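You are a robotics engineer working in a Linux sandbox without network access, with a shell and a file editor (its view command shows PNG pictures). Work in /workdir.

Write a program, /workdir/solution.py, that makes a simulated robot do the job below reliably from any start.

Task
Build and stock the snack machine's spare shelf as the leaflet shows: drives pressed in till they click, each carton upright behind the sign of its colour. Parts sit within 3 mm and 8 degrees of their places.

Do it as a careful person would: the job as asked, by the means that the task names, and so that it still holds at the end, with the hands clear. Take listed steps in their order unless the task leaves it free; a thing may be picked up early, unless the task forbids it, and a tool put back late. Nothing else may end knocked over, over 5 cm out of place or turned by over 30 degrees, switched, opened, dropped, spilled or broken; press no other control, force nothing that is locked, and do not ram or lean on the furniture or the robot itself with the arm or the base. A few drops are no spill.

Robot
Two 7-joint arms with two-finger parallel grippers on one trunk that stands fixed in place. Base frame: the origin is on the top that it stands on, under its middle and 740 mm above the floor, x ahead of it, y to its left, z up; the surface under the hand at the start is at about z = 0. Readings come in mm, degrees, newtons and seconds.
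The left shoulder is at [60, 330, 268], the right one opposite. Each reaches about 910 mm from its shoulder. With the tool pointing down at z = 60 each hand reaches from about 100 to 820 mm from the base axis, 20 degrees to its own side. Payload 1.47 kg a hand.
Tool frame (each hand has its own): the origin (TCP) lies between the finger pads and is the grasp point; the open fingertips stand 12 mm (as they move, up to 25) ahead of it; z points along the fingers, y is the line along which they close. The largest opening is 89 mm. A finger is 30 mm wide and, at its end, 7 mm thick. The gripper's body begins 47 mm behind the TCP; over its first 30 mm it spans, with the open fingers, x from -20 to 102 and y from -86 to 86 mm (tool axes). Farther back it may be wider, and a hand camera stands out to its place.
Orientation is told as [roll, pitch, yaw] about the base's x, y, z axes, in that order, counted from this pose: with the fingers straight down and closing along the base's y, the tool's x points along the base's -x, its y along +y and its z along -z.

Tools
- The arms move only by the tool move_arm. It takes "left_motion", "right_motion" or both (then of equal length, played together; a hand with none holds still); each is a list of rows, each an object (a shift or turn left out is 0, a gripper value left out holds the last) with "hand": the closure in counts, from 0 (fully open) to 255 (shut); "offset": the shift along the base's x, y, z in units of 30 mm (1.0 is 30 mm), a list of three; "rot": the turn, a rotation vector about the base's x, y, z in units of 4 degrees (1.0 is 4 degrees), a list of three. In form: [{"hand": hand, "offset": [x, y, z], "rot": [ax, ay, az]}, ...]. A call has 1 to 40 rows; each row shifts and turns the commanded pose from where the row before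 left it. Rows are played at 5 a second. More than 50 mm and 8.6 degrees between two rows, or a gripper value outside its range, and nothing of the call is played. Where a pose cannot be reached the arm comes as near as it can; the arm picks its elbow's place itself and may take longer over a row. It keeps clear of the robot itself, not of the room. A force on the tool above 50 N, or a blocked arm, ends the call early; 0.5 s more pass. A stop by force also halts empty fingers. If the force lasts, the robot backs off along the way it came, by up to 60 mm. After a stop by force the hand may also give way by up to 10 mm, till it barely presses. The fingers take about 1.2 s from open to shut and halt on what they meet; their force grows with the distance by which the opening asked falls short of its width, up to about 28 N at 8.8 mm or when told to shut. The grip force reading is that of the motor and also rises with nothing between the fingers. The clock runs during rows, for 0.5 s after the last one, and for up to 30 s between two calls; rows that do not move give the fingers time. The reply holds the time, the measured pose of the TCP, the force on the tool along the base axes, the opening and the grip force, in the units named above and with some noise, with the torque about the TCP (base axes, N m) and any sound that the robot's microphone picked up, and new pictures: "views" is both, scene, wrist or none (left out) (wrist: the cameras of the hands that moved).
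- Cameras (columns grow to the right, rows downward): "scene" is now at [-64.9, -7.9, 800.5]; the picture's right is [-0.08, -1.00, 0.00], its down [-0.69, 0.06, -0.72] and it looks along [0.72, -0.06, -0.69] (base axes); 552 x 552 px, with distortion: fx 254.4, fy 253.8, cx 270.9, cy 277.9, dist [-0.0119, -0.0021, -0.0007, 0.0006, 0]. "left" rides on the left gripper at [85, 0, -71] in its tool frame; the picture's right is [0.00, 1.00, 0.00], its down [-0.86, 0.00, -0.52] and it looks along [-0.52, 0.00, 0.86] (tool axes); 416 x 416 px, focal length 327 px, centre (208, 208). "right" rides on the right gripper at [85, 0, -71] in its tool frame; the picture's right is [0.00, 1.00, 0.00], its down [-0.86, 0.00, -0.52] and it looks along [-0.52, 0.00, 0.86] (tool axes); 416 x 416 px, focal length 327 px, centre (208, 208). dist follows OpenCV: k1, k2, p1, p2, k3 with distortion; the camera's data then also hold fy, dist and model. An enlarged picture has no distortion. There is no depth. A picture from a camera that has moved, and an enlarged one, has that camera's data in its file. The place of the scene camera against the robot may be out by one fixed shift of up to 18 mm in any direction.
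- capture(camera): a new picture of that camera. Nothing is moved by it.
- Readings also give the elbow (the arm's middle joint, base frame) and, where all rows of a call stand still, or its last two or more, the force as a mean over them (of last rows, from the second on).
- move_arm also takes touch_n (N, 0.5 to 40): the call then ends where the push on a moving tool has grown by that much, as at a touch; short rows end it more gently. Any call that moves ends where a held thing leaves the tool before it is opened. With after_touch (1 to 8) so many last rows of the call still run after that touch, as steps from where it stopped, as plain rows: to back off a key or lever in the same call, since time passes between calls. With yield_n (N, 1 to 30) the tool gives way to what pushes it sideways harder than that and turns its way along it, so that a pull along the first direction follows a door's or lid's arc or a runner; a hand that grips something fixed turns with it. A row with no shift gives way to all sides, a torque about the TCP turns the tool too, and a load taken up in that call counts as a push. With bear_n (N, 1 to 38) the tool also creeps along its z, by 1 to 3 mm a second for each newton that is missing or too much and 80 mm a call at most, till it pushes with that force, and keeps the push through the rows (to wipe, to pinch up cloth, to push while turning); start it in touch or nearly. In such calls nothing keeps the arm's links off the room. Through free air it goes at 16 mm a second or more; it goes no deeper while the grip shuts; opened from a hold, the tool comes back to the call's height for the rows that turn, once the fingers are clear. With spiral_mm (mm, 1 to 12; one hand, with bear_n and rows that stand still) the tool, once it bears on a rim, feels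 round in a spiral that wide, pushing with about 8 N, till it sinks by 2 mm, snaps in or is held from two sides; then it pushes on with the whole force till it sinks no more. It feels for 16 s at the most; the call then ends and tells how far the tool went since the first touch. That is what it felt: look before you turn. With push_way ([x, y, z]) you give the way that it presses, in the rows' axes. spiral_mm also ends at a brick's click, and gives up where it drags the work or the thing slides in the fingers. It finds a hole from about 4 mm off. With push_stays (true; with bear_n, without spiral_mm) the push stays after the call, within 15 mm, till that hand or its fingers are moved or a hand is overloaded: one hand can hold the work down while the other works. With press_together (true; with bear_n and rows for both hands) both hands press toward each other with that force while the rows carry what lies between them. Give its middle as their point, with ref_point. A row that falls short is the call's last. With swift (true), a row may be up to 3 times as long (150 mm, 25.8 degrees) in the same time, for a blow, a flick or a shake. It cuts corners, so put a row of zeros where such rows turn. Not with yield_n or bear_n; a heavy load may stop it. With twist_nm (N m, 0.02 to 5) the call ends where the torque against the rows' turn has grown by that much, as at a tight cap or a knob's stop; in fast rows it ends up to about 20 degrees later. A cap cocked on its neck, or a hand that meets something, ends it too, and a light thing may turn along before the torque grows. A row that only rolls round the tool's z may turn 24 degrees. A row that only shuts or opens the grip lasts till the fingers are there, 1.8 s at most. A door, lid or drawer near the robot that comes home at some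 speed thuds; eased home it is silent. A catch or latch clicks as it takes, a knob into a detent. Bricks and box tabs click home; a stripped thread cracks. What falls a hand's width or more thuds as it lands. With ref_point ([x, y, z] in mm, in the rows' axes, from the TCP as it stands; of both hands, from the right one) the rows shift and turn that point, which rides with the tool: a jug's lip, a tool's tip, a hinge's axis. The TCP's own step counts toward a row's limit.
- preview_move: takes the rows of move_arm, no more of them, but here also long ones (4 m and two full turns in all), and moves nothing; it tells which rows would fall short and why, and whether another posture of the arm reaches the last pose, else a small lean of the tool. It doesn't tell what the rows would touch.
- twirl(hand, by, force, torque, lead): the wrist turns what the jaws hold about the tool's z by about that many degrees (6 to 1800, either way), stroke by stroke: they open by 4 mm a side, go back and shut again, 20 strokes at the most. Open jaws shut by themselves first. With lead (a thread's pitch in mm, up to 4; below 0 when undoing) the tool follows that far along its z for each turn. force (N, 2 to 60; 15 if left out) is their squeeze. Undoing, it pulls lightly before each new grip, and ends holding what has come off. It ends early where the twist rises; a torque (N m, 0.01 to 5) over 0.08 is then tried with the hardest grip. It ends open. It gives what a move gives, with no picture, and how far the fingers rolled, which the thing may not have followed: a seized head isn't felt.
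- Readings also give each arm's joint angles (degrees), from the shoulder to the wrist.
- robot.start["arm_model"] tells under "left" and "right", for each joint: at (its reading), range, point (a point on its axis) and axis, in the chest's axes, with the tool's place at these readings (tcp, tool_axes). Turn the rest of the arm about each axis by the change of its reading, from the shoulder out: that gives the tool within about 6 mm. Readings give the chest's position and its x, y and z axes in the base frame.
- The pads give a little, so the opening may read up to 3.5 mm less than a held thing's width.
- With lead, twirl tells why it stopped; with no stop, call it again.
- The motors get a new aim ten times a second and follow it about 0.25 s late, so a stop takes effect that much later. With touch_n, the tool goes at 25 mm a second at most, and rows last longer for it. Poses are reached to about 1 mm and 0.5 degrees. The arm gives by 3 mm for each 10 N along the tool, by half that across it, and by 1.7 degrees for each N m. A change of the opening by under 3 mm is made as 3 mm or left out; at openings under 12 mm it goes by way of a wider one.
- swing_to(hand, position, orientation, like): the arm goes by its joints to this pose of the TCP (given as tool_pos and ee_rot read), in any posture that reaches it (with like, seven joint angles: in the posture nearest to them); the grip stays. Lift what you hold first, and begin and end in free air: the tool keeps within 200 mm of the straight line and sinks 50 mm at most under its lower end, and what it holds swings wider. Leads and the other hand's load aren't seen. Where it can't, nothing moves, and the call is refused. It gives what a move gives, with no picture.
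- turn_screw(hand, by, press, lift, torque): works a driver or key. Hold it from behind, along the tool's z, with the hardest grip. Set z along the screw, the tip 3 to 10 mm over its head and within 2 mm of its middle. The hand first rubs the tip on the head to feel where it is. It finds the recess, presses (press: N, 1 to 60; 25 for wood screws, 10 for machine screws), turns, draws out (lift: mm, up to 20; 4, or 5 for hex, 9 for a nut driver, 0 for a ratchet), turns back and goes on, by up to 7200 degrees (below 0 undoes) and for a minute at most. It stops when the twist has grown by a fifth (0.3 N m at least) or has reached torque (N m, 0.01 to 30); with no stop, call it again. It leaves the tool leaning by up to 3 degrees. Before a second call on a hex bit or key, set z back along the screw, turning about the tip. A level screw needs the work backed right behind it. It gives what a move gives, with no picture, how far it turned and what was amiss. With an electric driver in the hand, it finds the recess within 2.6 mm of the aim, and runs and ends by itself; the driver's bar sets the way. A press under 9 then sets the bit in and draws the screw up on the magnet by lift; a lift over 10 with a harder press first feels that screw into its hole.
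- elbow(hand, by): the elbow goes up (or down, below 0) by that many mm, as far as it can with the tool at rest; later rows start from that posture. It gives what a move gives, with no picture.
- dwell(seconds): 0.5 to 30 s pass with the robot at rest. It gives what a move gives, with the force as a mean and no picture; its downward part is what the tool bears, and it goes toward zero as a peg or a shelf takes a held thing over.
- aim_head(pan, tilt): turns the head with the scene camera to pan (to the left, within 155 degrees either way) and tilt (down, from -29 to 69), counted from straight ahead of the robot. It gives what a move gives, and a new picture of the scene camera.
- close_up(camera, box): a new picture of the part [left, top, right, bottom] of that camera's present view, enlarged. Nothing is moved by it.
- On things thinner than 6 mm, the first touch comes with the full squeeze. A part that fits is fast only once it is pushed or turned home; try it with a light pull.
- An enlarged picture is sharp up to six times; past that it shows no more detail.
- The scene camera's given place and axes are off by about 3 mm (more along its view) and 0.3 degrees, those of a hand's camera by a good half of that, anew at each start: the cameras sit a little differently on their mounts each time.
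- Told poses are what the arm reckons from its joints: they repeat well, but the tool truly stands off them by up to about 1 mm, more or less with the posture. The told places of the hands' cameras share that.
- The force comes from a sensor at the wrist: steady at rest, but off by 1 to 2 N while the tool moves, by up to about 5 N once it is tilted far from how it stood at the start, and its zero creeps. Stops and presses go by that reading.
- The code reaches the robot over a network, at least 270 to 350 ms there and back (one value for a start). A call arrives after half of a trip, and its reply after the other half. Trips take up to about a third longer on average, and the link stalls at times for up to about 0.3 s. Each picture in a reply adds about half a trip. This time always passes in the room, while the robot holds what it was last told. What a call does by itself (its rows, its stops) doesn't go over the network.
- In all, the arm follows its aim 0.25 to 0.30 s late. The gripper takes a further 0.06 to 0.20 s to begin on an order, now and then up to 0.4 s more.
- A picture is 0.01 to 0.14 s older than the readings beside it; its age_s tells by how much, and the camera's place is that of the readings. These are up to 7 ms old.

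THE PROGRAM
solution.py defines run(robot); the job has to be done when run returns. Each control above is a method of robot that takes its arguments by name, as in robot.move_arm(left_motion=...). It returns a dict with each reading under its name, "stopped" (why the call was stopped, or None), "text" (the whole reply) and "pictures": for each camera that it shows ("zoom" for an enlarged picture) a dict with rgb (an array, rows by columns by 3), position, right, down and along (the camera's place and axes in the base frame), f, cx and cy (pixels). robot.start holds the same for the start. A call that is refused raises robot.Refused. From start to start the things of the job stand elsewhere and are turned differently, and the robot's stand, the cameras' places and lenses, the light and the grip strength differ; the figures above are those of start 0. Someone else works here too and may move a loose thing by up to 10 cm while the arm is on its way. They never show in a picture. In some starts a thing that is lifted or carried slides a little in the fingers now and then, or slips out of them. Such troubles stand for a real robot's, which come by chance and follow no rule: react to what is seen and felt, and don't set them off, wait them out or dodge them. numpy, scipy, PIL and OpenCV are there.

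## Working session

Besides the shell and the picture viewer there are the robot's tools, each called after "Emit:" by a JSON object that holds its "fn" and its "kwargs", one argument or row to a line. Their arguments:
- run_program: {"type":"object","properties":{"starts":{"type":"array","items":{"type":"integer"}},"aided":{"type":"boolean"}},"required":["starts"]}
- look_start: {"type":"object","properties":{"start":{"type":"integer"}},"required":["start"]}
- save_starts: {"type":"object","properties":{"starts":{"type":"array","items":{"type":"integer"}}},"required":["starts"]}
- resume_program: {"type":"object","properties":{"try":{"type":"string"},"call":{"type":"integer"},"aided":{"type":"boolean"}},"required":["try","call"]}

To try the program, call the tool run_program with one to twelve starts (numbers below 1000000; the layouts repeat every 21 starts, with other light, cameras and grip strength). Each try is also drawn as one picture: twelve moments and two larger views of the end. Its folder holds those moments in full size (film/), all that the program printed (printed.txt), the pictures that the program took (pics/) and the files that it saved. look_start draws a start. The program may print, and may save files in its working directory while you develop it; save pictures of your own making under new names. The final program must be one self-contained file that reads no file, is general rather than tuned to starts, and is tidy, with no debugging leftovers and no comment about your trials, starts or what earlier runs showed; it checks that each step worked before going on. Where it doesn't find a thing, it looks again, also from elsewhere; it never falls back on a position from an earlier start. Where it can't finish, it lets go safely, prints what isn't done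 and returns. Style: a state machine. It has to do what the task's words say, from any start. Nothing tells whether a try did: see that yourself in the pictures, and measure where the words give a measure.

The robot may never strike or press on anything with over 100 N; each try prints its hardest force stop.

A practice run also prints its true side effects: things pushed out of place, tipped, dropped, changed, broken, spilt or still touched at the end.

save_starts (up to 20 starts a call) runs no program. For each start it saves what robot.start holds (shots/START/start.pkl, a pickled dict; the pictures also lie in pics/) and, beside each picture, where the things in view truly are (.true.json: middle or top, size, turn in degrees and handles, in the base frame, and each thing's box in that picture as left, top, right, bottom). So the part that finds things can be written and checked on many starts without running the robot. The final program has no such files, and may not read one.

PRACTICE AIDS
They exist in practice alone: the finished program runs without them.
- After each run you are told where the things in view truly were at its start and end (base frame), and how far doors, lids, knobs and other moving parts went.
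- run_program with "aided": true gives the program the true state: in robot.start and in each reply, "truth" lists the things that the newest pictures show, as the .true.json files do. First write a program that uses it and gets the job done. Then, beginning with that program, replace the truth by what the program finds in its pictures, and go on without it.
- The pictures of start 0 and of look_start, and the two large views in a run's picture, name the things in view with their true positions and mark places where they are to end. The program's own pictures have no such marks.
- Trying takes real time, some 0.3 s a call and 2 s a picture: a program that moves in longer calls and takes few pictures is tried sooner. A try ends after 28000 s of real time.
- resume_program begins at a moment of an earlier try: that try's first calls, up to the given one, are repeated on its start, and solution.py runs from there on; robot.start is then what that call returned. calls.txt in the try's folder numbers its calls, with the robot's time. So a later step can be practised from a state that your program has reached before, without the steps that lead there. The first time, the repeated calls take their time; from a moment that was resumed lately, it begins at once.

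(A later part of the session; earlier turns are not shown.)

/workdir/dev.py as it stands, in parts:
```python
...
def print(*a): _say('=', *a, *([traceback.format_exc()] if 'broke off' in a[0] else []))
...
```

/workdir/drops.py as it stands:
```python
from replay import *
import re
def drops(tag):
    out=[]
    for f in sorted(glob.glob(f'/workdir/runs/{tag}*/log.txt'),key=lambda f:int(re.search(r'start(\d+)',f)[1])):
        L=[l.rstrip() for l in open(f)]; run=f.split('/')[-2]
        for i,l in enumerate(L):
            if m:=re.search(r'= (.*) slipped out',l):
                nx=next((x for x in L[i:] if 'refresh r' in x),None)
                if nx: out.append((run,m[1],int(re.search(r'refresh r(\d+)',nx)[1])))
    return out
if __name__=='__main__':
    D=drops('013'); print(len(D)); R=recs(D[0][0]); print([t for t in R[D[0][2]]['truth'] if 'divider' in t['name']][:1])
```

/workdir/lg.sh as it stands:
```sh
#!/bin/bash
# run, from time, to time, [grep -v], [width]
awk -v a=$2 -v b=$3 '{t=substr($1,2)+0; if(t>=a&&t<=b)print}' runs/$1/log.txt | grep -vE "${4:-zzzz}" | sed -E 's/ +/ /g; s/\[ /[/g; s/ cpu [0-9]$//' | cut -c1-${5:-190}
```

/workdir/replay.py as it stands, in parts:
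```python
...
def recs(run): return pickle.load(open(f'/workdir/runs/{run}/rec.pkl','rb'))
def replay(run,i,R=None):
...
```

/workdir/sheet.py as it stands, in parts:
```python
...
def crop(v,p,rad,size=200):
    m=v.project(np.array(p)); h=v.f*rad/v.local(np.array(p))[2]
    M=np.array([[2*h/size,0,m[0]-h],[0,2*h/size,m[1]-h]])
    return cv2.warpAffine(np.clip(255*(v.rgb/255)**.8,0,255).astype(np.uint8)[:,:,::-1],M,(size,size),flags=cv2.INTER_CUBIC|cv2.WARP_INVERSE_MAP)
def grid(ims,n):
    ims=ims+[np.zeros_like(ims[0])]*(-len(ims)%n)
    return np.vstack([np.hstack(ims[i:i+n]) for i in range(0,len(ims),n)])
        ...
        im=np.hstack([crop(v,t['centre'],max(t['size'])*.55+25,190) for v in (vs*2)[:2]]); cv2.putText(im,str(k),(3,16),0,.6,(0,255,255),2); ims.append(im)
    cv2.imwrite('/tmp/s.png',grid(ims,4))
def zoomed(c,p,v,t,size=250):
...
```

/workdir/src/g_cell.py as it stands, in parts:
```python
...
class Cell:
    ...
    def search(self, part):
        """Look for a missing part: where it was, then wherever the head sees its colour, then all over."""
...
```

Emit:
{"fn": "run_program", "kwargs": {
  "starts": [21,24,26,28,30,33,36,40],
  "aided": true
}}

```text
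start 21: the program ran to its end; ended at 1503 s after 644 calls; force stops 0; side effects: none; picture: runs/020_start21/film.png
truly, at the start (base frame, mm): snack shelf deck middle [459.0, -68.0, 10.0], turned -103.0 degrees; lane divider middle [420.0, -465.0, 32.0], turned 90.0 degrees; lane divider middle [420.0, -405.0, 32.0], turned 90.0 degrees; lane divider middle [420.0, -345.0, 32.0], turned 90.0 degrees; lane divider middle [420.0, -285.0, 32.0], turned 90.0 degrees; front guard middle [540.0, -375.0, 25.0], turned 90.0 degrees; blue lane sign middle [600.0, -290.0, 22.0], turned 90.0 degrees; red lane sign middle [600.0, -460.0, 22.0], turned 90.0 degrees; green lane sign middle [600.0, -375.0, 22.0], turned 90.0 degrees; orange snack pusher middle [658.0, 204.0, 36.0], turned 26.0 degrees; blue snack carton middle [395.0, 320.0, 56.0], turned 90.0 degrees; orange snack pusher middle [467.0, 249.0, 39.0], turned 143.0 degrees; red snack carton middle [395.0, 150.0, 56.0], turned 90.0 degrees; orange snack pusher middle [466.0, 368.0, 39.0], turned -83.0 degrees; green snack carton middle [395.0, 235.0, 56.0], turned 90.0 degrees; lane drive middle [609.0, 138.0, 23.0], turned -154.0 degrees
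truly, at the end (base frame, mm): snack shelf deck middle [459.0, -68.0, 10.0], turned -103.0 degrees; lane divider middle [481.0, -29.0, 31.0], turned 77.0 degrees; lane divider middle [444.0, -195.0, 31.0], turned 77.0 degrees; lane divider middle [500.0, 53.0, 31.0], turned -103.0 degrees; lane divider middle [463.0, -113.0, 31.0], turned -103.0 degrees; front guard middle [398.0, -54.0, 24.0], turned 77.0 degrees; blue lane sign middle [392.0, 35.0, 21.0], turned -103.0 degrees; green lane sign middle [354.0, -132.0, 21.0], turned -103.0 degrees; blue snack carton middle [438.0, 24.0, 55.0], turned -103.0 degrees; orange snack pusher middle [476.0, 15.0, 38.0], turned -103.0 degrees; red snack carton middle [419.0, -59.0, 55.0], turned -103.0 degrees; orange snack pusher middle [457.0, -68.0, 38.0], turned -103.0 degrees; green snack carton middle [401.0, -142.0, 55.0], turned -103.0 degrees; lane drive middle [540.0, 0.0, 27.0], turned -103.0 degrees; lane drive middle [521.0, -82.0, 27.0], turned 77.0 degrees; lane drive middle [502.0, -165.0, 27.0], turned -103.0 degrees
[1497 #642] = not done: red sign is not in its place {'GRASP': 23, 'LOST': 6, 'SEARCH': 9}

start 24: the program ran to its end; ended at 1279 s after 575 calls; force stops 0; side effects: none; picture: runs/020_start24/film.png
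truly, at the start (base frame, mm): snack shelf deck middle [487.0, -51.0, 10.0], turned -171.0 degrees; lane divider middle [420.0, -465.0, 32.0], turned 90.0 degrees; lane divider middle [420.0, -405.0, 32.0], turned 90.0 degrees; lane divider middle [420.0, -345.0, 32.0], turned 90.0 degrees; lane divider middle [420.0, -285.0, 32.0], turned 90.0 degrees; front guard middle [540.0, -375.0, 25.0], turned 90.0 degrees; blue lane sign middle [600.0, -290.0, 22.0], turned 90.0 degrees; red lane sign middle [600.0, -460.0, 22.0], turned 90.0 degrees; green lane sign middle [600.0, -375.0, 22.0], turned 90.0 degrees; orange snack pusher middle [666.0, 176.0, 34.0], turned -11.0 degrees; blue snack carton middle [395.0, 320.0, 56.0], turned 90.0 degrees; orange snack pusher middle [505.0, 235.0, 39.0], turned 90.0 degrees; red snack carton middle [395.0, 150.0, 56.0], turned 90.0 degrees; orange snack pusher middle [522.0, 335.0, 39.0], turned 93.0 degrees; green snack carton middle [397.0, 219.0, 56.0], turned -178.0 degrees; lane drive middle [590.0, 150.0, 28.0], turned 90.0 degrees
truly, at the end (base frame, mm): snack shelf deck middle [487.0, -51.0, 10.0], turned -171.0 degrees; lane divider middle [363.0, -85.0, 31.0], turned 9.0 degrees; lane divider middle [447.0, -71.0, 31.0], turned 9.0 degrees; lane divider middle [531.0, -57.0, 31.0], turned -170.0 degrees; lane divider middle [615.0, -43.0, 31.0], turned 9.0 degrees; front guard middle [477.0, 11.0, 24.0], turned -170.0 degrees; blue lane sign middle [556.0, 50.0, 21.0], turned 9.0 degrees; red lane sign middle [473.0, 34.0, 21.0], turned -171.0 degrees; green lane sign middle [389.0, 21.0, 21.0], turned -171.0 degrees; orange snack pusher middle [570.0, -35.0, 38.0], turned -173.0 degrees; blue snack carton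 middle [565.0, 2.0, 55.0], turned 10.0 degrees; orange snack pusher middle [486.0, -49.0, 38.0], turned -167.0 degrees; red snack carton middle [479.0, -12.0, 55.0], turned 10.0 degrees; orange snack pusher middle [402.0, -63.0, 38.0], turned -170.0 degrees; green snack carton middle [397.0, -26.0, 55.0], turned -170.0 degrees; lane drive middle [581.0, -101.0, 27.0], turned 10.0 degrees
[1269 #574] = the shelf is built and stocked {'GRASP': 21, 'LOST': 4, 'SEARCH': 4}

start 26: the program ran to its end; ended at 1285 s after 572 calls; force stops 0; side effects: none; picture: runs/020_start26/film.png
truly, at the start (base frame, mm): snack shelf deck middle [490.0, -72.0, 10.0], turned 94.0 degrees; lane divider middle [420.0, -465.0, 32.0], turned 90.0 degrees; lane divider middle [420.0, -405.0, 32.0], turned 90.0 degrees; lane divider middle [420.0, -345.0, 32.0], turned 90.0 degrees; lane divider middle [420.0, -285.0, 32.0], turned 90.0 degrees; front guard middle [540.0, -375.0, 25.0], turned 90.0 degrees; blue lane sign middle [600.0, -290.0, 22.0], turned 90.0 degrees; red lane sign middle [600.0, -460.0, 22.0], turned 90.0 degrees; green lane sign middle [600.0, -375.0, 22.0], turned 90.0 degrees; orange snack pusher middle [664.0, 165.0, 35.0], turned -133.0 degrees; blue snack carton middle [395.0, 320.0, 56.0], turned 90.0 degrees; orange snack pusher middle [505.0, 235.0, 39.0], turned 90.0 degrees; red snack carton middle [409.0, 142.0, 56.0], turned -90.0 degrees; orange snack pusher middle [465.0, 313.0, 39.0], turned 60.0 degrees; green snack carton middle [395.0, 235.0, 56.0], turned 90.0 degrees; lane drive middle [590.0, 150.0, 28.0], turned 90.0 degrees
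truly, at the end (base frame, mm): snack shelf deck middle [490.0, -72.0, 10.0], turned 94.0 degrees; lane divider middle [479.0, -115.0, 31.0], turned -86.0 degrees; lane divider middle [485.0, -203.0, 31.0], turned -86.0 degrees; lane divider middle [468.0, 54.0, 31.0], turned -86.0 degrees; lane divider middle [474.0, -31.0, 31.0], turned 94.0 degrees; front guard middle [553.0, -68.0, 24.0], turned 94.0 degrees; blue lane sign middle [584.0, -151.0, 21.0], turned 94.0 degrees; red lane sign middle [578.0, -66.0, 21.0], turned 94.0 degrees; orange snack pusher middle [497.0, -156.0, 38.0], turned 94.0 degrees; blue snack carton middle [535.0, -154.0, 55.0], turned -86.0 degrees; orange snack pusher middle [492.0, -72.0, 38.0], turned 94.0 degrees; red snack carton middle [529.0, -69.0, 55.0], turned -86.0 degrees; orange snack pusher middle [486.0, 13.0, 38.0], turned 94.0 degrees; green snack carton middle [523.0, 15.0, 55.0], turned 94.0 degrees; lane drive middle [426.0, -76.0, 27.0], turned 94.0 degrees; lane drive middle [432.0, -161.0, 27.0], turned 94.0 degrees
[1274 #571] = the shelf is built and stocked {'GRASP': 21, 'LOST': 3, 'SEARCH': 4}

start 28: the program ran to its end; ended at 1256 s after 552 calls; force stops 0; side effects: none; picture: runs/020_start28/film.png
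truly, at the start (base frame, mm): snack shelf deck middle [524.0, 31.0, 10.0], turned -81.0 degrees; lane divider middle [420.0, -365.0, 32.0], turned 90.0 degrees; lane divider middle [420.0, -305.0, 32.0], turned 90.0 degrees; lane divider middle [420.0, -245.0, 32.0], turned 90.0 degrees; lane divider middle [420.0, -185.0, 32.0], turned 90.0 degrees; front guard middle [540.0, -275.0, 25.0], turned 90.0 degrees; blue lane sign middle [600.0, -190.0, 22.0], turned 90.0 degrees; red lane sign middle [600.0, -360.0, 22.0], turned 90.0 degrees; green lane sign middle [600.0, -275.0, 22.0], turned 90.0 degrees; orange snack pusher middle [464.0, 253.0, 39.0], turned -133.0 degrees; blue snack carton middle [404.0, 426.0, 56.0], turned -136.0 degrees; orange snack pusher middle [466.0, 335.0, 39.0], turned 107.0 degrees; red snack carton middle [395.0, 250.0, 56.0], turned 90.0 degrees; orange snack pusher middle [496.0, 431.0, 39.0], turned 12.0 degrees; green snack carton middle [395.0, 335.0, 56.0], turned 90.0 degrees; lane drive middle [590.0, 250.0, 28.0], turned 90.0 degrees
truly, at the end (base frame, mm): snack shelf deck middle [524.0, 31.0, 10.0], turned -81.0 degrees; lane divider middle [556.0, -90.0, 31.0], turned 99.0 degrees; lane divider middle [518.0, 159.0, 31.0], turned 99.0 degrees; lane divider middle [530.0, 75.0, 31.0], turned -81.0 degrees; lane divider middle [543.0, -9.0, 31.0], turned 99.0 degrees; front guard middle [461.0, 21.0, 24.0], turned 99.0 degrees; blue lane sign middle [424.0, 102.0, 21.0], turned -81.0 degrees; red lane sign middle [445.0, 19.0, 17.0], turned -81.0 degrees; green lane sign middle [450.0, -66.0, 21.0], turned 99.0 degrees; orange snack pusher middle [509.0, 115.0, 38.0], turned -81.0 degrees; blue snack carton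 middle [471.0, 109.0, 55.0], turned -81.0 degrees; orange snack pusher middle [535.0, -53.0, 38.0], turned -81.0 degrees; red snack carton middle [484.0, 24.0, 55.0], turned -81.0 degrees; orange snack pusher middle [522.0, 31.0, 38.0], turned -82.0 degrees; green snack carton middle [497.0, -59.0, 55.0], turned -81.0 degrees; lane drive middle [600.0, -43.0, 27.0], turned 99.0 degrees
[1242 #550] = not done: red sign is not in its place {'GRASP': 20, 'LOST': 4, 'SEARCH': 6}

start 30: the program ran to its end; ended at 1660 s after 700 calls; force stops 0; side effects: none; picture: runs/020_start30/film.png
truly, at the start (base frame, mm): snack shelf deck middle [489.0, -113.0, 10.0], turned -2.0 degrees; lane divider middle [420.0, -465.0, 32.0], turned 90.0 degrees; lane divider middle [420.0, -405.0, 32.0], turned 90.0 degrees; lane divider middle [420.0, -345.0, 32.0], turned 90.0 degrees; lane divider middle [420.0, -285.0, 32.0], turned 90.0 degrees; front guard middle [540.0, -375.0, 25.0], turned 90.0 degrees; blue lane sign middle [600.0, -290.0, 22.0], turned 90.0 degrees; red lane sign middle [600.0, -460.0, 22.0], turned 90.0 degrees; green lane sign middle [600.0, -375.0, 22.0], turned 90.0 degrees; orange snack pusher middle [509.0, 96.0, 39.0], turned -141.0 degrees; blue snack carton middle [395.0, 320.0, 56.0], turned 90.0 degrees; orange snack pusher middle [505.0, 235.0, 39.0], turned 90.0 degrees; red snack carton middle [395.0, 150.0, 56.0], turned 90.0 degrees; orange snack pusher middle [448.0, 323.0, 39.0], turned -83.0 degrees; green snack carton middle [395.0, 235.0, 56.0], turned 90.0 degrees; lane drive middle [604.0, 141.0, 23.0], turned -19.0 degrees
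truly, at the end (base frame, mm): snack shelf deck middle [489.0, -113.0, 10.0], turned -2.0 degrees; lane divider middle [447.0, -98.0, 31.0], turned -2.0 degrees; lane divider middle [532.0, -102.0, 31.0], turned 178.0 degrees; lane divider middle [617.0, -105.0, 31.0], turned -2.0 degrees; lane divider middle [362.0, -95.0, 31.0], turned -2.0 degrees; front guard middle [486.0, -178.0, 24.0], turned 178.0 degrees; blue lane sign middle [400.0, -198.0, 21.0], turned -2.0 degrees; red lane sign middle [485.0, -201.0, 21.0], turned -2.0 degrees; green lane sign middle [570.0, -205.0, 21.0], turned -2.0 degrees; orange snack pusher middle [489.0, -115.0, 38.0], turned -2.0 degrees; blue snack carton middle [400.0, -149.0, 55.0], turned 178.0 degrees; orange snack pusher middle [404.0, -112.0, 38.0], turned -2.0 degrees; red snack carton middle [487.0, -153.0, 55.0], turned 178.0 degrees; orange snack pusher middle [573.0, -120.0, 38.0], turned -2.0 degrees; green snack carton middle [571.0, -157.0, 55.0], turned -2.0 degrees; lane drive middle [576.0, -53.0, 27.0], turned 177.0 degrees
[1655 #699] = not done: guard is not in its place; blue sign is not in its place {'GRASP': 24, 'SEARCH': 11, 'LOST': 4}

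start 33: the program ran to its end; ended at 2177 s after 760 calls; force stops 0; side effects: none; picture: runs/020_start33/film.png
truly, at the start (base frame, mm): snack shelf deck middle [532.0, 13.0, 10.0], turned 5.0 degrees; lane divider middle [420.0, -365.0, 32.0], turned 90.0 degrees; lane divider middle [420.0, -305.0, 32.0], turned 90.0 degrees; lane divider middle [420.0, -245.0, 32.0], turned 90.0 degrees; lane divider middle [420.0, -185.0, 32.0], turned 90.0 degrees; front guard middle [540.0, -275.0, 25.0], turned 90.0 degrees; blue lane sign middle [600.0, -190.0, 22.0], turned 90.0 degrees; red lane sign middle [600.0, -360.0, 22.0], turned 90.0 degrees; green lane sign middle [600.0, -275.0, 22.0], turned 90.0 degrees; orange snack pusher middle [524.0, 235.0, 39.0], turned 147.0 degrees; blue snack carton middle [395.0, 420.0, 56.0], turned 90.0 degrees; orange snack pusher middle [463.0, 373.0, 39.0], turned 57.0 degrees; red snack carton middle [395.0, 250.0, 56.0], turned 90.0 degrees; orange snack pusher middle [454.0, 518.0, 20.0], turned -158.0 degrees; green snack carton middle [395.0, 335.0, 56.0], turned 90.0 degrees; lane drive middle [590.0, 250.0, 28.0], turned 90.0 degrees
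truly, at the end (base frame, mm): snack shelf deck middle [532.0, 13.0, 10.0], turned 5.0 degrees; lane divider middle [405.0, 16.0, 31.0], turned -175.0 degrees; lane divider middle [553.0, 55.0, 35.0], turned 95.0 degrees; lane divider middle [659.0, 37.0, 31.0], turned -175.0 degrees; lane divider middle [486.0, 22.0, 31.0], turned -175.0 degrees; front guard middle [541.0, -54.0, 19.0], turned 5.0 degrees; blue lane sign middle [603.0, -186.0, 22.0], turned 87.0 degrees; red lane sign middle [596.0, -356.0, 22.0], turned 87.0 degrees; green lane sign middle [599.0, -271.0, 22.0], turned 87.0 degrees; orange snack pusher middle [533.0, 10.0, 38.0], turned 5.0 degrees; blue snack carton middle [395.0, 420.0, 56.0], turned 90.0 degrees; orange snack pusher middle [617.0, 18.0, 38.0], turned 5.0 degrees; red snack carton middle [395.0, 250.0, 56.0], turned 90.0 degrees; orange snack pusher middle [448.0, 3.0, 38.0], turned 5.0 degrees; green snack carton middle [395.0, 335.0, 56.0], turned 90.0 degrees; lane drive middle [442.0, 70.0, 27.0], turned -175.0 degrees
[2169 #758] = not done: divider is not in its place; guard is not in its place; red sign is not in its place; green sign is not in its place; blue sign is not in its place; red carton is not in its place; green carton is not in its place; blue carton is not in its place {'GRASP': 18, 'PUT_BACK': 2, 'SEARCH': 30, 'LOST': 5, 'NUDGE': 3}

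start 36: the program ran to its end; ended at 1514 s after 648 calls; force stops 0; side effects: none; picture: runs/020_start36/film.png
truly, at the start (base frame, mm): snack shelf deck middle [501.0, 171.0, 10.0], turned 4.0 degrees; lane divider middle [420.0, -265.0, 32.0], turned 90.0 degrees; lane divider middle [420.0, -205.0, 32.0], turned 90.0 degrees; lane divider middle [420.0, -145.0, 32.0], turned 90.0 degrees; lane divider middle [420.0, -85.0, 32.0], turned 90.0 degrees; front guard middle [540.0, -175.0, 25.0], turned 90.0 degrees; blue lane sign middle [600.0, -90.0, 22.0], turned 90.0 degrees; red lane sign middle [600.0, -260.0, 22.0], turned 90.0 degrees; green lane sign middle [600.0, -175.0, 22.0], turned 90.0 degrees; orange snack pusher middle [519.0, 355.0, 39.0], turned -76.0 degrees; blue snack carton middle [377.0, 524.0, 56.0], turned 88.0 degrees; orange snack pusher middle [502.0, 490.0, 39.0], turned 42.0 degrees; red snack carton middle [395.0, 350.0, 56.0], turned 90.0 degrees; orange snack pusher middle [509.0, 593.0, 35.0], turned -39.0 degrees; green snack carton middle [388.0, 442.0, 56.0], turned 10.0 degrees; lane drive middle [590.0, 350.0, 28.0], turned 90.0 degrees
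truly, at the end (base frame, mm): snack shelf deck middle [501.0, 171.0, 10.0], turned 4.0 degrees; lane divider middle [373.0, 174.0, 31.0], turned -176.0 degrees; lane divider middle [627.0, 193.0, 31.0], turned -175.0 degrees; lane divider middle [542.0, 187.0, 31.0], turned 4.0 degrees; lane divider middle [458.0, 181.0, 31.0], turned 4.0 degrees; front guard middle [506.0, 109.0, 24.0], turned -176.0 degrees; blue lane sign middle [423.0, 77.0, 21.0], turned -176.0 degrees; red lane sign middle [508.0, 83.0, 21.0], turned -176.0 degrees; green lane sign middle [592.0, 90.0, 21.0], turned 5.0 degrees; orange snack pusher middle [417.0, 162.0, 38.0], turned 4.0 degrees; blue snack carton middle [420.0, 125.0, 55.0], turned -176.0 degrees; orange snack pusher middle [502.0, 168.0, 38.0], turned 5.0 degrees; red snack carton middle [503.0, 131.0, 55.0], turned 4.0 degrees; orange snack pusher middle [587.0, 175.0, 38.0], turned 5.0 degrees; green snack carton middle [590.0, 138.0, 55.0], turned 4.0 degrees; lane drive middle [496.0, 235.0, 27.0], turned 5.0 degrees
[1505 #647] = the shelf is built and stocked {'GRASP': 24, 'LOST': 5, 'SEARCH': 6, 'PUT_BACK': 2}

start 40: the program ran to its end; ended at 1322 s after 606 calls; force stops 0; side effects: none; picture: runs/020_start40/film.png
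truly, at the start (base frame, mm): snack shelf deck middle [471.0, -99.0, 10.0], turned 12.0 degrees; lane divider middle [420.0, -465.0, 32.0], turned 90.0 degrees; lane divider middle [420.0, -405.0, 32.0], turned 90.0 degrees; lane divider middle [420.0, -345.0, 32.0], turned 90.0 degrees; lane divider middle [420.0, -285.0, 32.0], turned 90.0 degrees; front guard middle [540.0, -375.0, 25.0], turned 90.0 degrees; blue lane sign middle [600.0, -290.0, 22.0], turned 90.0 degrees; red lane sign middle [600.0, -460.0, 22.0], turned 90.0 degrees; green lane sign middle [600.0, -375.0, 22.0], turned 90.0 degrees; orange snack pusher middle [601.0, 68.0, 31.0], turned -89.0 degrees; blue snack carton middle [398.0, 333.0, 56.0], turned -102.0 degrees; orange snack pusher middle [505.0, 235.0, 39.0], turned 90.0 degrees; red snack carton middle [395.0, 150.0, 56.0], turned 90.0 degrees; orange snack pusher middle [644.0, 280.0, 39.0], turned -91.0 degrees; green snack carton middle [395.0, 235.0, 56.0], turned 90.0 degrees; lane drive middle [592.0, 165.0, 23.0], turned -34.0 degrees
truly, at the end (base frame, mm): snack shelf deck middle [471.0, -99.0, 10.0], turned 12.0 degrees; lane divider middle [427.0, -95.0, 31.0], turned 12.0 degrees; lane divider middle [593.0, -60.0, 31.0], turned 12.0 degrees; lane divider middle [344.0, -114.0, 31.0], turned 12.0 degrees; lane divider middle [510.0, -77.0, 31.0], turned -168.0 degrees; front guard middle [484.0, -161.0, 24.0], turned 12.0 degrees; blue lane sign middle [407.0, -203.0, 21.0], turned 12.0 degrees; red lane sign middle [491.0, -185.0, 21.0], turned 12.0 degrees; green lane sign middle [573.0, -167.0, 21.0], turned 12.0 degrees; orange snack pusher middle [389.0, -120.0, 38.0], turned 12.0 degrees; blue snack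 carton middle [397.0, -157.0, 55.0], turned -167.0 degrees; orange snack pusher middle [555.0, -84.0, 38.0], turned 12.0 degrees; red snack carton middle [479.0, -138.0, 55.0], turned -168.0 degrees; orange snack pusher middle [472.0, -102.0, 38.0], turned 12.0 degrees; green snack carton middle [562.0, -120.0, 55.0], turned -167.0 degrees; lane drive middle [375.0, -55.0, 27.0], turned 12.0 degrees
[1317 #605] = the shelf is built and stocked {'GRASP': 21, 'LOST': 3, 'SEARCH': 3}
```

```bash
cd /workdir; python ev.py 020 600
```

```text
start21 | drive ok presshome | drive ok presshome | drive/stage ..| pusher inj S | pusher noconf417 S | pusher SLIP453 S .| pusher noconf513 .| divider inj insertlost606 S ...| divider inj insertlost848 S | divider noconf906 ..| redsign inj S | eensign inj insertlost1128 S .| luesign ok noplan S noplan S noplan ..| ecarton ok sits?1472
start24 .| drive ok presshome ..| pusher miss*2 ok ..| divider inj S | divider/relay ok | divider short609 inj alignlost646 S ....| eensign inj alignlost934 S ..| dcarton inj S ...
start26 | drive SLIP127 S | drive ok presshome ...| pusher nograsp361 S .| pusher miss ok ..| divider inj insertlost628 S ..| guard inj S | guard/relay ok .| luesign miss*3 ok ....
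start28 .| drive inj alignlost178 S presshome | drive/stage .....| divider inj alignlost526 S ..| divider inj S | divider/relay ok ...| redsign inj S noplan S noplan S noplan ...
start30 .| drive/stage .| drive/stage | drive nograsp315 S ......| divider inj insertlost663 S ..| guard inj insertlost872 S .....| ecarton inj insertlost1222 S sits?1276 sits?1289 sits?1299 S noplan S noplan S noplan .| ncarton inj insertlost1442 S sits?1480 sits?1493 sits?1493 sits?1503 S noplan S noplan S noplan | ncarton ok sits?1634 sits?1645
start33 ..| drive miss*5 back249 S ...| pusher/stage miss*5 back483 S | pusher/stage ...| divider SLIP720 S | divider SLIP756 S NUDGE794 S NUDGE832 S | divider/relay nograsp889 S | divider/relay noconf946 | divider/relay noconf955 | divider/relay inj S NUDGE1082 S noplan S noplan S noplan*2 S | divider noconf1407 S | divider inj S .| guard inj S noplan S noplan S noplan | luesign noconf1677 S noplan S noplan S noplan*2 S noplan S noplan*2 S noplan S noplan*2 S noplan S noplan*2 S noplan S noplan*2 S noplan S noplan
start36 | drive ok presshome .| drive/stage ......| divider inj insertlost598 S .| divider inj S | divider/relay back799 S | divider/relay SLIP864 hand_overlost864 back864 S | divider/relay ok | guard inj insertlost1015 S ...| eensign inj alignlost1266 S ....
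start40 RESURVEY | drive ok presshome .| drive/stage ...| pusher noconf413 ....| divider inj alignlost648 S ..| eensign inj insertlost845 S .| luesign inj insertlost970 S .| redsign noconf1071 | redsign miss ok ..| ncarton ok sits?1276 sits?1289 sits?1298 sits?1308
```

```bash
cd /workdir; f(){ ./lg.sh $1 $2 $3 "confirm r|follow_deck|ALIGN >|CARRY_OVER >|RELEASE >|CHECK >|APPROACH >|in its place|touch" 165 | sed -E 's/ deck \[.*\| err/ err/; s/ tcp.*//' | head -$4; echo; }; f 020_start33 185 250 12; f 020_start33 400 483 9; grep -n "INSERT > ALIGN" runs/020_start2[46]/log.txt runs/020_start40/log.txt | cut -c1-110; grep -h "PRESS > " runs/020*/log.txt | sed -E 's/.*seat//; s/cpu.*//; s/ +/ /g' | tr '\n' ' '
```

```text
[190 #82] GRASP > CARRY_OVER width 44.0 F [-0.6 0.4 -0.8] grip 27.4
[195 #85] sight_load r26 0.87 n2 grip [0.6 0. 6.7 -0.1 -0.4 0. ] err [0.3 -0.3 -0.1] tilt 0 yaw -175.0
[200 #89] sight_load r28 0.78 n2 grip [1. -0. 6.2 -0. 0.4 0.1] err [-0.4 0. 11.2] tilt 0 yaw -175.0
[207 #92] INSERT > ALIGN off seat [-0. -0.4 16.3] F [0.2 0. -1.1]
[208 #94] sight_load r30 0.76 n2 grip [1.5 -0.1 5.8 0.1 0.4 0.2] err [-0.2 -0.5 -0.7] tilt 1 yaw -175.0
[215 #97] INSERT > ALIGN off seat [0.1 -0.3 16. ] F [0.1 0.3 -0.8]
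[216 #99] sight_load r32 0.72 n2 grip [1.9 -0.1 5.4 0.3 0.7 0.3] err [0.2 0.9 -17.2] tilt 1 yaw -175.0
[224 #102] INSERT > ALIGN off seat [2.4 0.3 16.8] F [0.2 -0.1 -0.7]
[225 #104] sight_load r34 0.76 n2 grip [2. -0.2 5.3 0.5 0.8 0.5] err [0.1 0.7 10.9] tilt 1 yaw -175.0
[231 #107] INSERT > ALIGN off seat [-2. -0.6 16.7] F [0.1 0. -0.7]
[232 #109] sight_load r36 0.71 n2 grip [2.3 -0.1 5. 0.7 1.2 0.8] err [0.1 -1.1 -17. ] tilt 2 yaw -175.0
[240 #112] INSERT > ALIGN off seat [-0. 1.7 15.7] F [-0.2 0.1 -0.7]

[414 #196] GRASP > CARRY_OVER width 23.1 F [0.5 0.9 -1. ] grip 27.8
[420 #199] sight_load r64 0.28 n2 grip [4.4 0.1 15. -0.4 -1.4 -0.1] err [0.3 21.2 -16.6] tilt 21 yaw -30.0
[428 #203] sight_load r65 0.39 n2 grip [-3.3 -0.4 -7. -0.2 -2.4 0. ] err [0.5 16.6 -8.2] tilt 23 yaw -30.0
[433 #207] sight_load r66 0.36 n2 grip [-2.5 -0.6 -7.7 -0.2 -3.7 0. ] err [0. 16.5 -8. ] tilt 24 yaw -30.0
[438 #210] INSERT > ALIGN off seat [0.2 0.3 30.1] F [-0.2 0.4 0.2]
[439 #212] sight_load r67 0.37 n2 grip [-3.2 -0.7 -6.7 -0.3 -4.4 0.1] err [0. 18.3 -8.7] tilt 25 yaw -30.0
[444 #216] sight_load r68 0.37 n2 grip [-3.1 -0.6 -6.7 -0.3 -3.9 0.1] err [-0.1 9.5 -8.1] tilt 26 yaw -30.0
[449 #219] INSERT > ALIGN off seat [0.3 -0. 29.7] F [0.2 0.4 0.6]
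[450 #221] sight_load r69 0.38 n2 grip [-3. -0.8 -6.9 -0.4 -4.6 0.2] err [0.3 18. -8.5] tilt 25 yaw -30.0

runs/020_start24/log.txt:110:[341 #148] INSERT > ALIGN off seat [ 0.6  0.1 21.4] F [-0.1 -0.1 -0.3] cpu 0
runs/020_start24/log.txt:115:[348 #153] INSERT > ALIGN off seat [ 0.9  0.8 21.5] F [-0.1  0.  -0.4] cpu 0
runs/020_start26/log.txt:152:[455 #197] INSERT > ALIGN off seat [-1.3  0.1 21.1] F [ 0.6 -0.3 -0.2] cpu 0
runs/020_start26/log.txt:332:[1037 #453] INSERT > ALIGN off seat [-0.9 -0.6 17.7] F [-0.2  0.1 -0.6] cpu 0
runs/020_start26/log.txt:337:[1046 #459] INSERT > ALIGN off seat [-0.6 -1.  18.1] F [-0.3  0.3 -0.4] cpu 0
runs/020_start26/log.txt:342:[1054 #465] INSERT > ALIGN off seat [-0.7  1.6 17.8] F [-0.2  0.1 -0.4] cpu 0
runs/020_start40/log.txt:370:[1113 #513] INSERT > ALIGN off seat [-0.7  0.  18.2] F [ 1.   0.  -0.7] cpu 0
 [ 0.4 -0.2 0.7] F [-1.5 1.2 1.9]   [ 0.1 -0.5 1. ] F [-0.2 -0.1 1.2]   [ 0.6 0.2 -0.4] F [ 0.3 -0.6 -1. ]   [ 0.3 -0.1 0. ] F [-0.1 -0.3 -1.6]   [ 0.5 -0.2 1.1] F [-0.2 0. 0.7]   [ 0.4 -0.1 -0.8] F [ 0. -1.5 -0.1]   [ 0.5 -0.5 0.9] F [-0.2 0.2 0.8]   [ 0.4 0.5 -0.5] F [-1. 1.4 -0.1]   [ 0.3 -0.2 -0.4] F [ 1.1 -0.9 -1.7]   [ 0.2 0.1 -0.1] F [ 0. -0.2 -1.6]   [ 0.2 0.4 -0.4] F [ 0.1 -0.3 -1.8]   [ 0.4 0. -0.1] F [-0.9 0.2 -0.9]   [ 1.2 -0.1 -0.8] F [ 1.3 -1.1 -1.4]   [-0. -0.3 -0. ] F [ 1.1 -1.1 -3. ]   [ 0.4 0.1 -0.1] F [ 0.2 0. -1.2]   [ 0.7 0.2 -0.6] F [ 0.8 0.1 -1.8]   [-0.3 0.2 0.1] F [ 1.1 -0.2 -2.7]   [ 0.8 -0.1 0.1] F [0.4 0.3 1.4]   [ 0.5 -0.2 -0. ] F [ 1. 0. -1.6]   [ 0. 0.4 -0.1] F [ 1.1 -0.6 -2.1]   [ 0.8 -0.4 1.2] F [-0.4 0.2 0.6]   [ 0.3 -0.1 0.3] F [-2.1 1.2 -0.1]   [ 0.7 -0.1 -0.6] F [ 3.2 -1.5 -2.6]  
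```

```bash
cd /workdir; f(){ ./lg.sh $1 $2 $3 "confirm r|follow_deck|ALIGN >|CARRY_OVER >|RELEASE >|CHECK >|APPROACH >|in its place|INSERT > ALIGN" 150 | sed -E 's/ deck \[.*\| err/ err/; s/ tcp.*//; s/ F \[.*//' | head -$4; echo; }; f 020_start33 162 225 10; f 020_start24 300 365 12;  f 020_start26 1000 1070 14; f 020_start26 420 470 8
```

```text
[164 #70] touch left at [612.6 83.9 46. ] short [1.2 -0.2 14.6]
[164 #70] INSERT > PRESS off seat [1.2 -0.2 0.6]
[167 #71] ! move_arm stopped in row 9 (left hand): the force on the tool changed by as much as was asked; the commanded pose now lies on the | snap
[167 #71] touch left at [612.1 84.3 44.8] short [-0.5 0.4 30.3]
[167 #71] PRESS > RELEASE off seat [0.7 0.2 -0.6]
[172 #75] sits_right r23 drive True 0.84 off [0. 0.2 -0. 0.8 0.3 -0.6] | none near
[172 #75] CHOOSE > APPROACH drive [590.3 249.6 27.5] left to place [441.7 69.8 6.6] cost 1.1 w44 open 60/56 tilt 0/0
[190 #82] GRASP > CARRY_OVER width 44.0
[195 #85] sight_load r26 0.87 n2 grip [0.6 0. 6.7 -0.1 -0.4 0. ] err [0.3 -0.3 -0.1] tilt 0 yaw -175.0
[200 #89] sight_load r28 0.78 n2 grip [1. -0. 6.2 -0. 0.4 0.1] err [-0.4 0. 11.2] tilt 0 yaw -175.0

[300 #130] sits_right r37 pusher True 0.95 off [-0.5 0.4 -0.4 0.2 -0.2 0.5] | err [0.4 -0. -0.3] tilt 0 yaw -170.0
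[300 #130] CHOOSE > APPROACH pusher [521.9 335.3 39.1] left to place [402.7 -62.9 6.6] cost 1.2 w5 open 21/17 tilt 0/0
[318 #138] GRASP > CARRY_OVER width 4.8
[327 #141] sight_load r40 0.99 n2 grip [0.9 -0.1 -1.7 -0.3 0.6 0. ] err [1.4 -0.7 1.2] tilt 0 yaw -171.0
[335 #145] sight_load r42 1.02 n2 grip [-0. 0. -2. -0.5 0.9 0.1] err [0.1 -0.5 0.7] tilt 1 yaw -170.0
[339 #147] touch left at [380.2 -49. 73.4] short [-0.5 -0.4 24.3]
[342 #150] sight_load r44 1.02 n2 grip [-0.8 -0. -2.1 -0.5 1.8 0. ] err [0.5 -0.5 0.9] tilt 1 yaw -170.0
[347 #152] touch left at [379.4 -49.2 73. ] short [-0.6 -0.6 24. ]
[350 #155] sight_load r46 1.02 n2 grip [-0.4 -0.1 -2.4 -0.7 1.3 0.2] err [1.1 0. 1.4] tilt 2 yaw -170.0
[355 #157] touch left at [378.9 -49. 65. ] short [0.1 0. 16.3]
[355 #157] INSERT > RELEASE off seat [-1.4 -0.2 2.3]
[360 #161] sits_right r48 pusher True 0.94 off [0.9 0.1 -0.1 0. 0.1 -0.1] | err [-0.7 0.3 -0.3] tilt 0 yaw -170.0

[1012 #439] GRASP > CARRY_OVER width 2.8
[1023 #445] sight_load r140 1.02 n3 grip [-0.4 0.2 -0.4 0.4 0.3 -0.2] err [-0.7 -0.7 -0.4] tilt 0 yaw 94.0
[1030 #450] sight_load r142 0.94 n3 grip [-0.7 0.2 -0.1 -0.1 0.3 -0.5] err [-0.5 -0.3 0.1] tilt 1 yaw 94.0
[1036 #452] touch right at [584.3 -151.3 52.6] short [0.4 0.9 22.4]
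[1038 #456] sight_load r144 0.97 n3 grip [-0.8 0.3 -0.3 -0.1 0.7 -0.6] err [-0.2 -0.2 -0.1] tilt 1 yaw 94.0
[1044 #458] touch right at [584.5 -151.2 52.5] short [0.4 0.8 22.5]
[1047 #462] sight_load r146 0.98 n3 grip [-0.6 0.2 -0.1 -0.3 -0. -0.6] err [-0.1 -0.4 -0.1] tilt 0 yaw 93.0
[1053 #464] touch right at [584.4 -150.8 52.9] short [0.7 -0.6 22.7]
[1056 #468] sight_load r148 0.97 n3 grip [-0.8 0.2 -0.3 -0.3 0.8 -0.6] err [-0.8 0. -0.4] tilt 0 yaw 93.0
[1062 #470] touch right at [584.3 -152.7 44.2] short [0.4 1. 14.2]
[1062 #470] INSERT > RELEASE off seat [0.5 -0.5 0.2]
[1067 #475] sits_right r150 blue sign True 0.99 off [-0.6 -0.3 -0.5 0.2 -0.3 0.2] | err [-0.3 0. -0.3] tilt 0 yaw 94.0
[1067 #475] CHOOSE > APPROACH green sign [600. -375.4 22. ] right to place [572.6 18.5 6.7] cost 3.9 w3 open 31/13 tilt 0/0

[431 #187] GRASP > CARRY_OVER width 4.8
[437 #190] sight_load r56 0.40 n2 grip [7.1 -0.4 18.2 0.4 -3.9 0. ] err [1.3 4.4 6.6] tilt 8 yaw 94.0
[446 #194] sight_load r58 0.63 n2 grip [7.5 -0.4 17.7 0.5 -3.6 0.3] err [1. 2.6 7.9] tilt 6 yaw 94.0
[454 #196] touch left at [513.4 -128.3 88.9] short [0.4 -0.1 20.7]
[456 #199] sight_load r60 1.03 n2 grip [7.4 -0.1 24.7 1. -3.2 0.2] err [-0.3 0.3 -0.6] tilt 1 yaw 94.0
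[462 #203] sight_load r62 1.03 n2 grip [7.1 -0. 24.8 1.1 -3. 0. ] err [-0.9 0.3 -1.3] tilt 0 yaw 94.0
[467 #205] touch left at [515.1 -129. 89.1] short [1.5 -0.5 13.7]
[467 #205] INSERT > RELEASE off seat [1.5 -0.5 -0.3]
```

```bash
cd /workdir; ./lg.sh 020_start33 200 208 "follow_deck" 260; g(){ ./lg.sh $1 $2 $3 "confirm r.*True|follow_deck|sight_load|ALIGN >|CARRY_OVER >|RELEASE >|CHECK >|APPROACH >|touch|INSERT >|in its place|CHOOSE > [SC]|SEARCH > |LOST >|slipped|sits_right.*True|GRASP > CARRY" 150 | sed 's/ tcp.*//' | head -$4; echo; }; g 020_start21 1040 1125 5; g 020_start28 880 1000 4; g 020_start30 1215 1345 14;  g 020_start33 715 1110 30
```

```text
[200 #89] sight_load r28 0.78 n2 grip [1. -0. 6.2 -0. 0.4 0.1] deck [532.5 13.3] 4.87 | err [-0.4 0. 11.2] tilt 0 yaw -175.0
[200 #89] ALIGN > INSERT
[206 #91] touch left at [442.6 68.8 55.3] short [0.3 -0.3 20.3] F [-0.4 0.2 -0.8] T [-0.03, -0.01, 0.01]
[207 #92] INSERT > ALIGN off seat [-0. -0.4 16.3] F [0.2 0. -1.1]
[208 #94] sight_load r30 0.76 n2 grip [1.5 -0.1 5.8 0.1 0.4 0.2] deck [532.5 13.2] 4.88 | err [-0.2 -0.5 -0.7] tilt 1 yaw -175.0
[208 #94] ALIGN > INSERT
[1046 #453] INJECTED drop red sign row 14 of 23 [437.1 -165.7 134. ]
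[1062 #460] refresh r136 found red sign [454.4 -179.6 14.5] [0.02, -0.84, 0.54] | missing 
[1076 #464] REVIEW > CHOOSE
[1076 #464] CHOOSE > APPROACH green sign [599.6 -374.6 22. ] right to place [353.4 -131. 6.7] cost 3.4 w3 open 31/13 tilt 10/10

[908 #416] CHOOSE > APPROACH blue sign [599.9 -190.2 22. ] right to place [424. 101.5 6.7] cost 3.9 w3 open 31/13 tilt 0/0
[960 #441] CHOOSE > APPROACH red sign [600.1 -360.2 22. ] right to place [437.1 17.4 6.7] cost 3.9 w3 open 31/13 tilt 0/0
[992 #452] INJECTED drop red sign row 22 of 23 [436.8 17.2 134.7]

[1222 #540] INJECTED drop blue carton row 4 of 34 [401.9 -149.3 167.4]
[1245 #549] refresh r165 found | missing blue carton
[1262 #555] refresh r166 found blue carton [406.2 -174.9 52. ] [0.06, 0.24, 0.97] | missing 
[1276 #559] sits_right r179 red sign False 0.4 off [-0.3 0.8 -0.1 -0.6 -0.1 -0.1] | err [1. -1.9 -0.3] tilt 0 yaw -2.0
[1289 #563] sits_right r182 blue sign False 0.0 off [-0.1 0.1 0. -0. 0. -0. ] | err [0.9 -1.4 -0.4] tilt 0 yaw -2.0
[1299 #567] sits_right r183 blue sign False 0.35 off [1.1 -0.6 0. -0.2 -0. -0.1] | err [-0.2 -0.8 -0.4] tilt 0 yaw -2.0
[1299 #567] REVIEW > CHOOSE
[1315 #573] refresh r185 found blue sign [400.4 -199.9 20.2] | missing 
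[1335 #579] refresh r187 found blue sign [400.2 -200. 20.2] | missing 

[720 #360] ! move_arm stopped in row 5 (right hand): the held thing left the tool; the commanded pose is now the measured one | None
[720 #360] SHORT right [-125.1 -270. -13.4 -0.3 0.3 68.8] [19.3 -3.9 -6.4 140.5 -1.2 43.5 29.8] [0. 0. -0.1] ['stopped in row 5 (right hand): the held
[736 #367] refresh r103 found divider [420.2 -303.6 33.2] | missing 
[736 #367] CHOOSE > APPROACH divider [420.2 -303.6 33.2] right to place [574.3 29.1 6.7] cost 0.3 w3 open 31/15 tilt 3/0
[756 #375] ! move_arm stopped in row 6 (right hand): the held thing left the tool; the commanded pose is now the measured one | None
[756 #375] SHORT right [-112.8 -243.9 -12.5 -0.7 -0.1 -68.8] [21.8 -0.7 -5.5 136.6 -0.8 44.5 -8.8] [0.5 -0.1 -0.2] ['stopped in row 6 (right hand): th
[772 #382] refresh r109 found divider [425.9 -274.4 14.3] [-0.01, 0.98, 0.18] | missing 
[772 #382] CHOOSE > NUDGE divider [425.9 -274.4 14.3] right by [-95. -1.1 0. ]
[794 #386] NUDGE > CHOOSE
[808 #392] refresh r114 found divider [406.2 -275.5 10.3] [0.0, 1.0, -0.0] | missing 
[808 #392] CHOOSE > NUDGE divider [406.2 -275.5 10.3] right by [-80. -0.1 0. ]
[832 #396] NUDGE > CHOOSE
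[850 #403] refresh r116 found divider [329.8 -276.2 8.4] [-0.11, 0.99, 0.0] | missing 
[850 #403] CHOOSE > APPROACH divider [329.8 -276.2 8.4] left to relay [510. 0. 132.8] cost 5.1 w48 open 64/60 tilt 6/45
[884 #414] pinch failed 0.0 48
[889 #416] GRASP > CHOOSE width 63.9 F [0.4 0.5 -0.3] grip 0.0
[912 #425] confirm r120 divider False 0.17 [419.8 -241.3 31.5] moved [-0.5 0.7 -0.2 -1.6 0.1 0.4] | err [-1.2 -11.9 -3.2] tilt 13 yaw 88.0
[912 #425] confirm r121 divider False 0.17 [419.5 -245.4 32. ] moved [-0.3 4.8 -0.6 -14.4 0.1 0.4] | err [-1.5 -16.4 -0. ] tilt 13 yaw 88.0
[912 #425] refresh r119 found divider [410.2 -151.8 12.4] [0.01, 0.97, 0.23] | missing 
[912 #425] CHOOSE > APPROACH divider [410.2 -151.8 12.4] left to relay [510. 0. 125.4] cost 5.0 w48 open 64/60 tilt 13/45
[946 #431] CHOOSE > APPROACH divider [331.5 -259. 7.7] left to relay [510. 0. 131.4] cost 5.4 w48 open 64/60 tilt 6/45
[955 #434] CHOOSE > APPROACH divider [332.3 -259.4 10.6] left to relay [510. 0. 131.4] cost 5.4 w48 open 64/60 tilt 7/45
[974 #441] GRASP > HAND_OVER width 47.9 F [0.2 0.3 -1. ] grip 26.0
[996 #447] HAND_OVER > CARRY_OVER width 2.7 F [0.9 -2. 0.8] grip 24.5
[1009 #451] INJECTED drop divider row 20 of 35 [555.4 13.2 154.6]
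[1031 #460] confirm r126 divider False 0.0 [419.5 -245.4 32. ] moved [0. 4.6 -0.6 -13.9 0. 0. ] | err [-1.5 -16.4 -0. ] tilt 13 yaw 88.0
[1031 #460] refresh r125 found divider [552.7 55.1 34.4] [-0.15, 0.69, 0.71] | missing 
[1048 #464] REVIEW > CHOOSE
[1048 #464] CHOOSE > NUDGE divider [410. -152.2 9.5] right by [-59.9 25.1 0. ]
[1082 #469] NUDGE > CHOOSE
```

```bash
cd /workdir; python - <<'E'
import glob,re
n=0;out=[]
for f in sorted(glob.glob('runs/0*/log.txt')):
    t0=None;last='';kind=''
    for l in open(f):
        m=re.match(r'\[(\d+) #(\d+)\] +(.*)',l)
        if not m: continue
        t,s=int(m[1]),m[3]
        if m2:=re.match(r'CHOOSE > APPROACH (?:\w+ )?(\w+) \[',s): kind=m2[1]
        if s.startswith('GRASP > ') and 'CHOOSE' not in s[:15]: t0=t;n+=1
        if m2:=re.match(r'[A-Z_]+ > ([A-Z_]+)',s): last=m2[1]
        if s.startswith('!') and 'held thing left' in s: out.append(f"{f[5:-8].replace('start','')} {kind} {last} +{t-t0 if t0 else None}s row{re.search(r'row (\d+)',s)[1] if 'row' in s else ''}")
print(n,len(out)); print(' | '.join(out))
E
python - <<'E'
from sheet import *
R=recs('020_start33'); ims=[]
for i in (109,114,116,119,125):
    c,_,vs,r=replay('020_start33',i,R); print(i,[(t['name'][:9],np.round(t['centre']).tolist(),t.get('yaw'),t.get('tilt')) for t in {str(t['centre']):t for t in r['truth']}.values() if ('divider' in t['name'] or 'guard' in t['name']) and t['centre'][1]<-100][-5:])
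    ims.append(crop(vs[0],(390,-240,10),150,300))
c,_,vs,r=replay('020_start21',136); ims.append(crop(vs[0],(454,-180,14),70,300))
R=recs('020_start28'); i=[k for k,r in enumerate(R) if r['name']=='refresh'][-1]; c,_,vs,r=replay('020_start28',i,R); ims+=[crop(v,(445,19,17),60,300) for v in vs[:2]]
cv2.imwrite('/tmp/s.png',grid(ims,4))
E
```

```text
590 15
012_3 drive CARRY_OVER +9s row30 | 012_5 pusher CARRY_OVER +3s row5 | 013_12 pusher CARRY_OVER +3s row8 | 013_12 divider CARRY_OVER +1s row5 | 013_13 drive ALIGN +12s row13 | 013_16 sign CARRY_OVER +2s row5 | 013_18 pusher CARRY_OVER +3s row13 | 013_18 sign CARRY_OVER +3s row8 | 013_6 drive CARRY_OVER +4s row1 | 013_8 guard GRASP +87s row3 | 020_21 pusher CARRY_OVER +3s row11 | 020_26 drive CARRY_OVER +2s row9 | 020_33 divider CARRY_OVER +2s row5 | 020_33 divider CARRY_OVER +2s row6 | 020_36 divider HAND_OVER +6s row28
109 [('lane divi', [426.0, -273.0, 14.0], 90.0, 79), ('lane divi', [420.0, -241.0, 32.0], 90.0, 13), ('front gua', [540.0, -275.0, 25.0], 90.0, 0)]
114 [('lane divi', [406.0, -275.0, 10.0], -90.0, 90), ('lane divi', [420.0, -241.0, 32.0], 90.0, 13), ('front gua', [540.0, -275.0, 25.0], 90.0, 0)]
116 [('lane divi', [330.0, -276.0, 8.0], 0.0, 90), ('lane divi', [420.0, -241.0, 32.0], 90.0, 13), ('front gua', [540.0, -275.0, 25.0], 90.0, 0)]
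119 [('lane divi', [332.0, -259.0, 9.0], -2.0, 90), ('lane divi', [421.0, -229.0, 32.0], 88.0, 13), ('front gua', [540.0, -268.0, 25.0], 88.0, 0)]
125 [('lane divi', [421.0, -229.0, 32.0], 88.0, 13), ('front gua', [540.0, -268.0, 25.0], 88.0, 0)]
```

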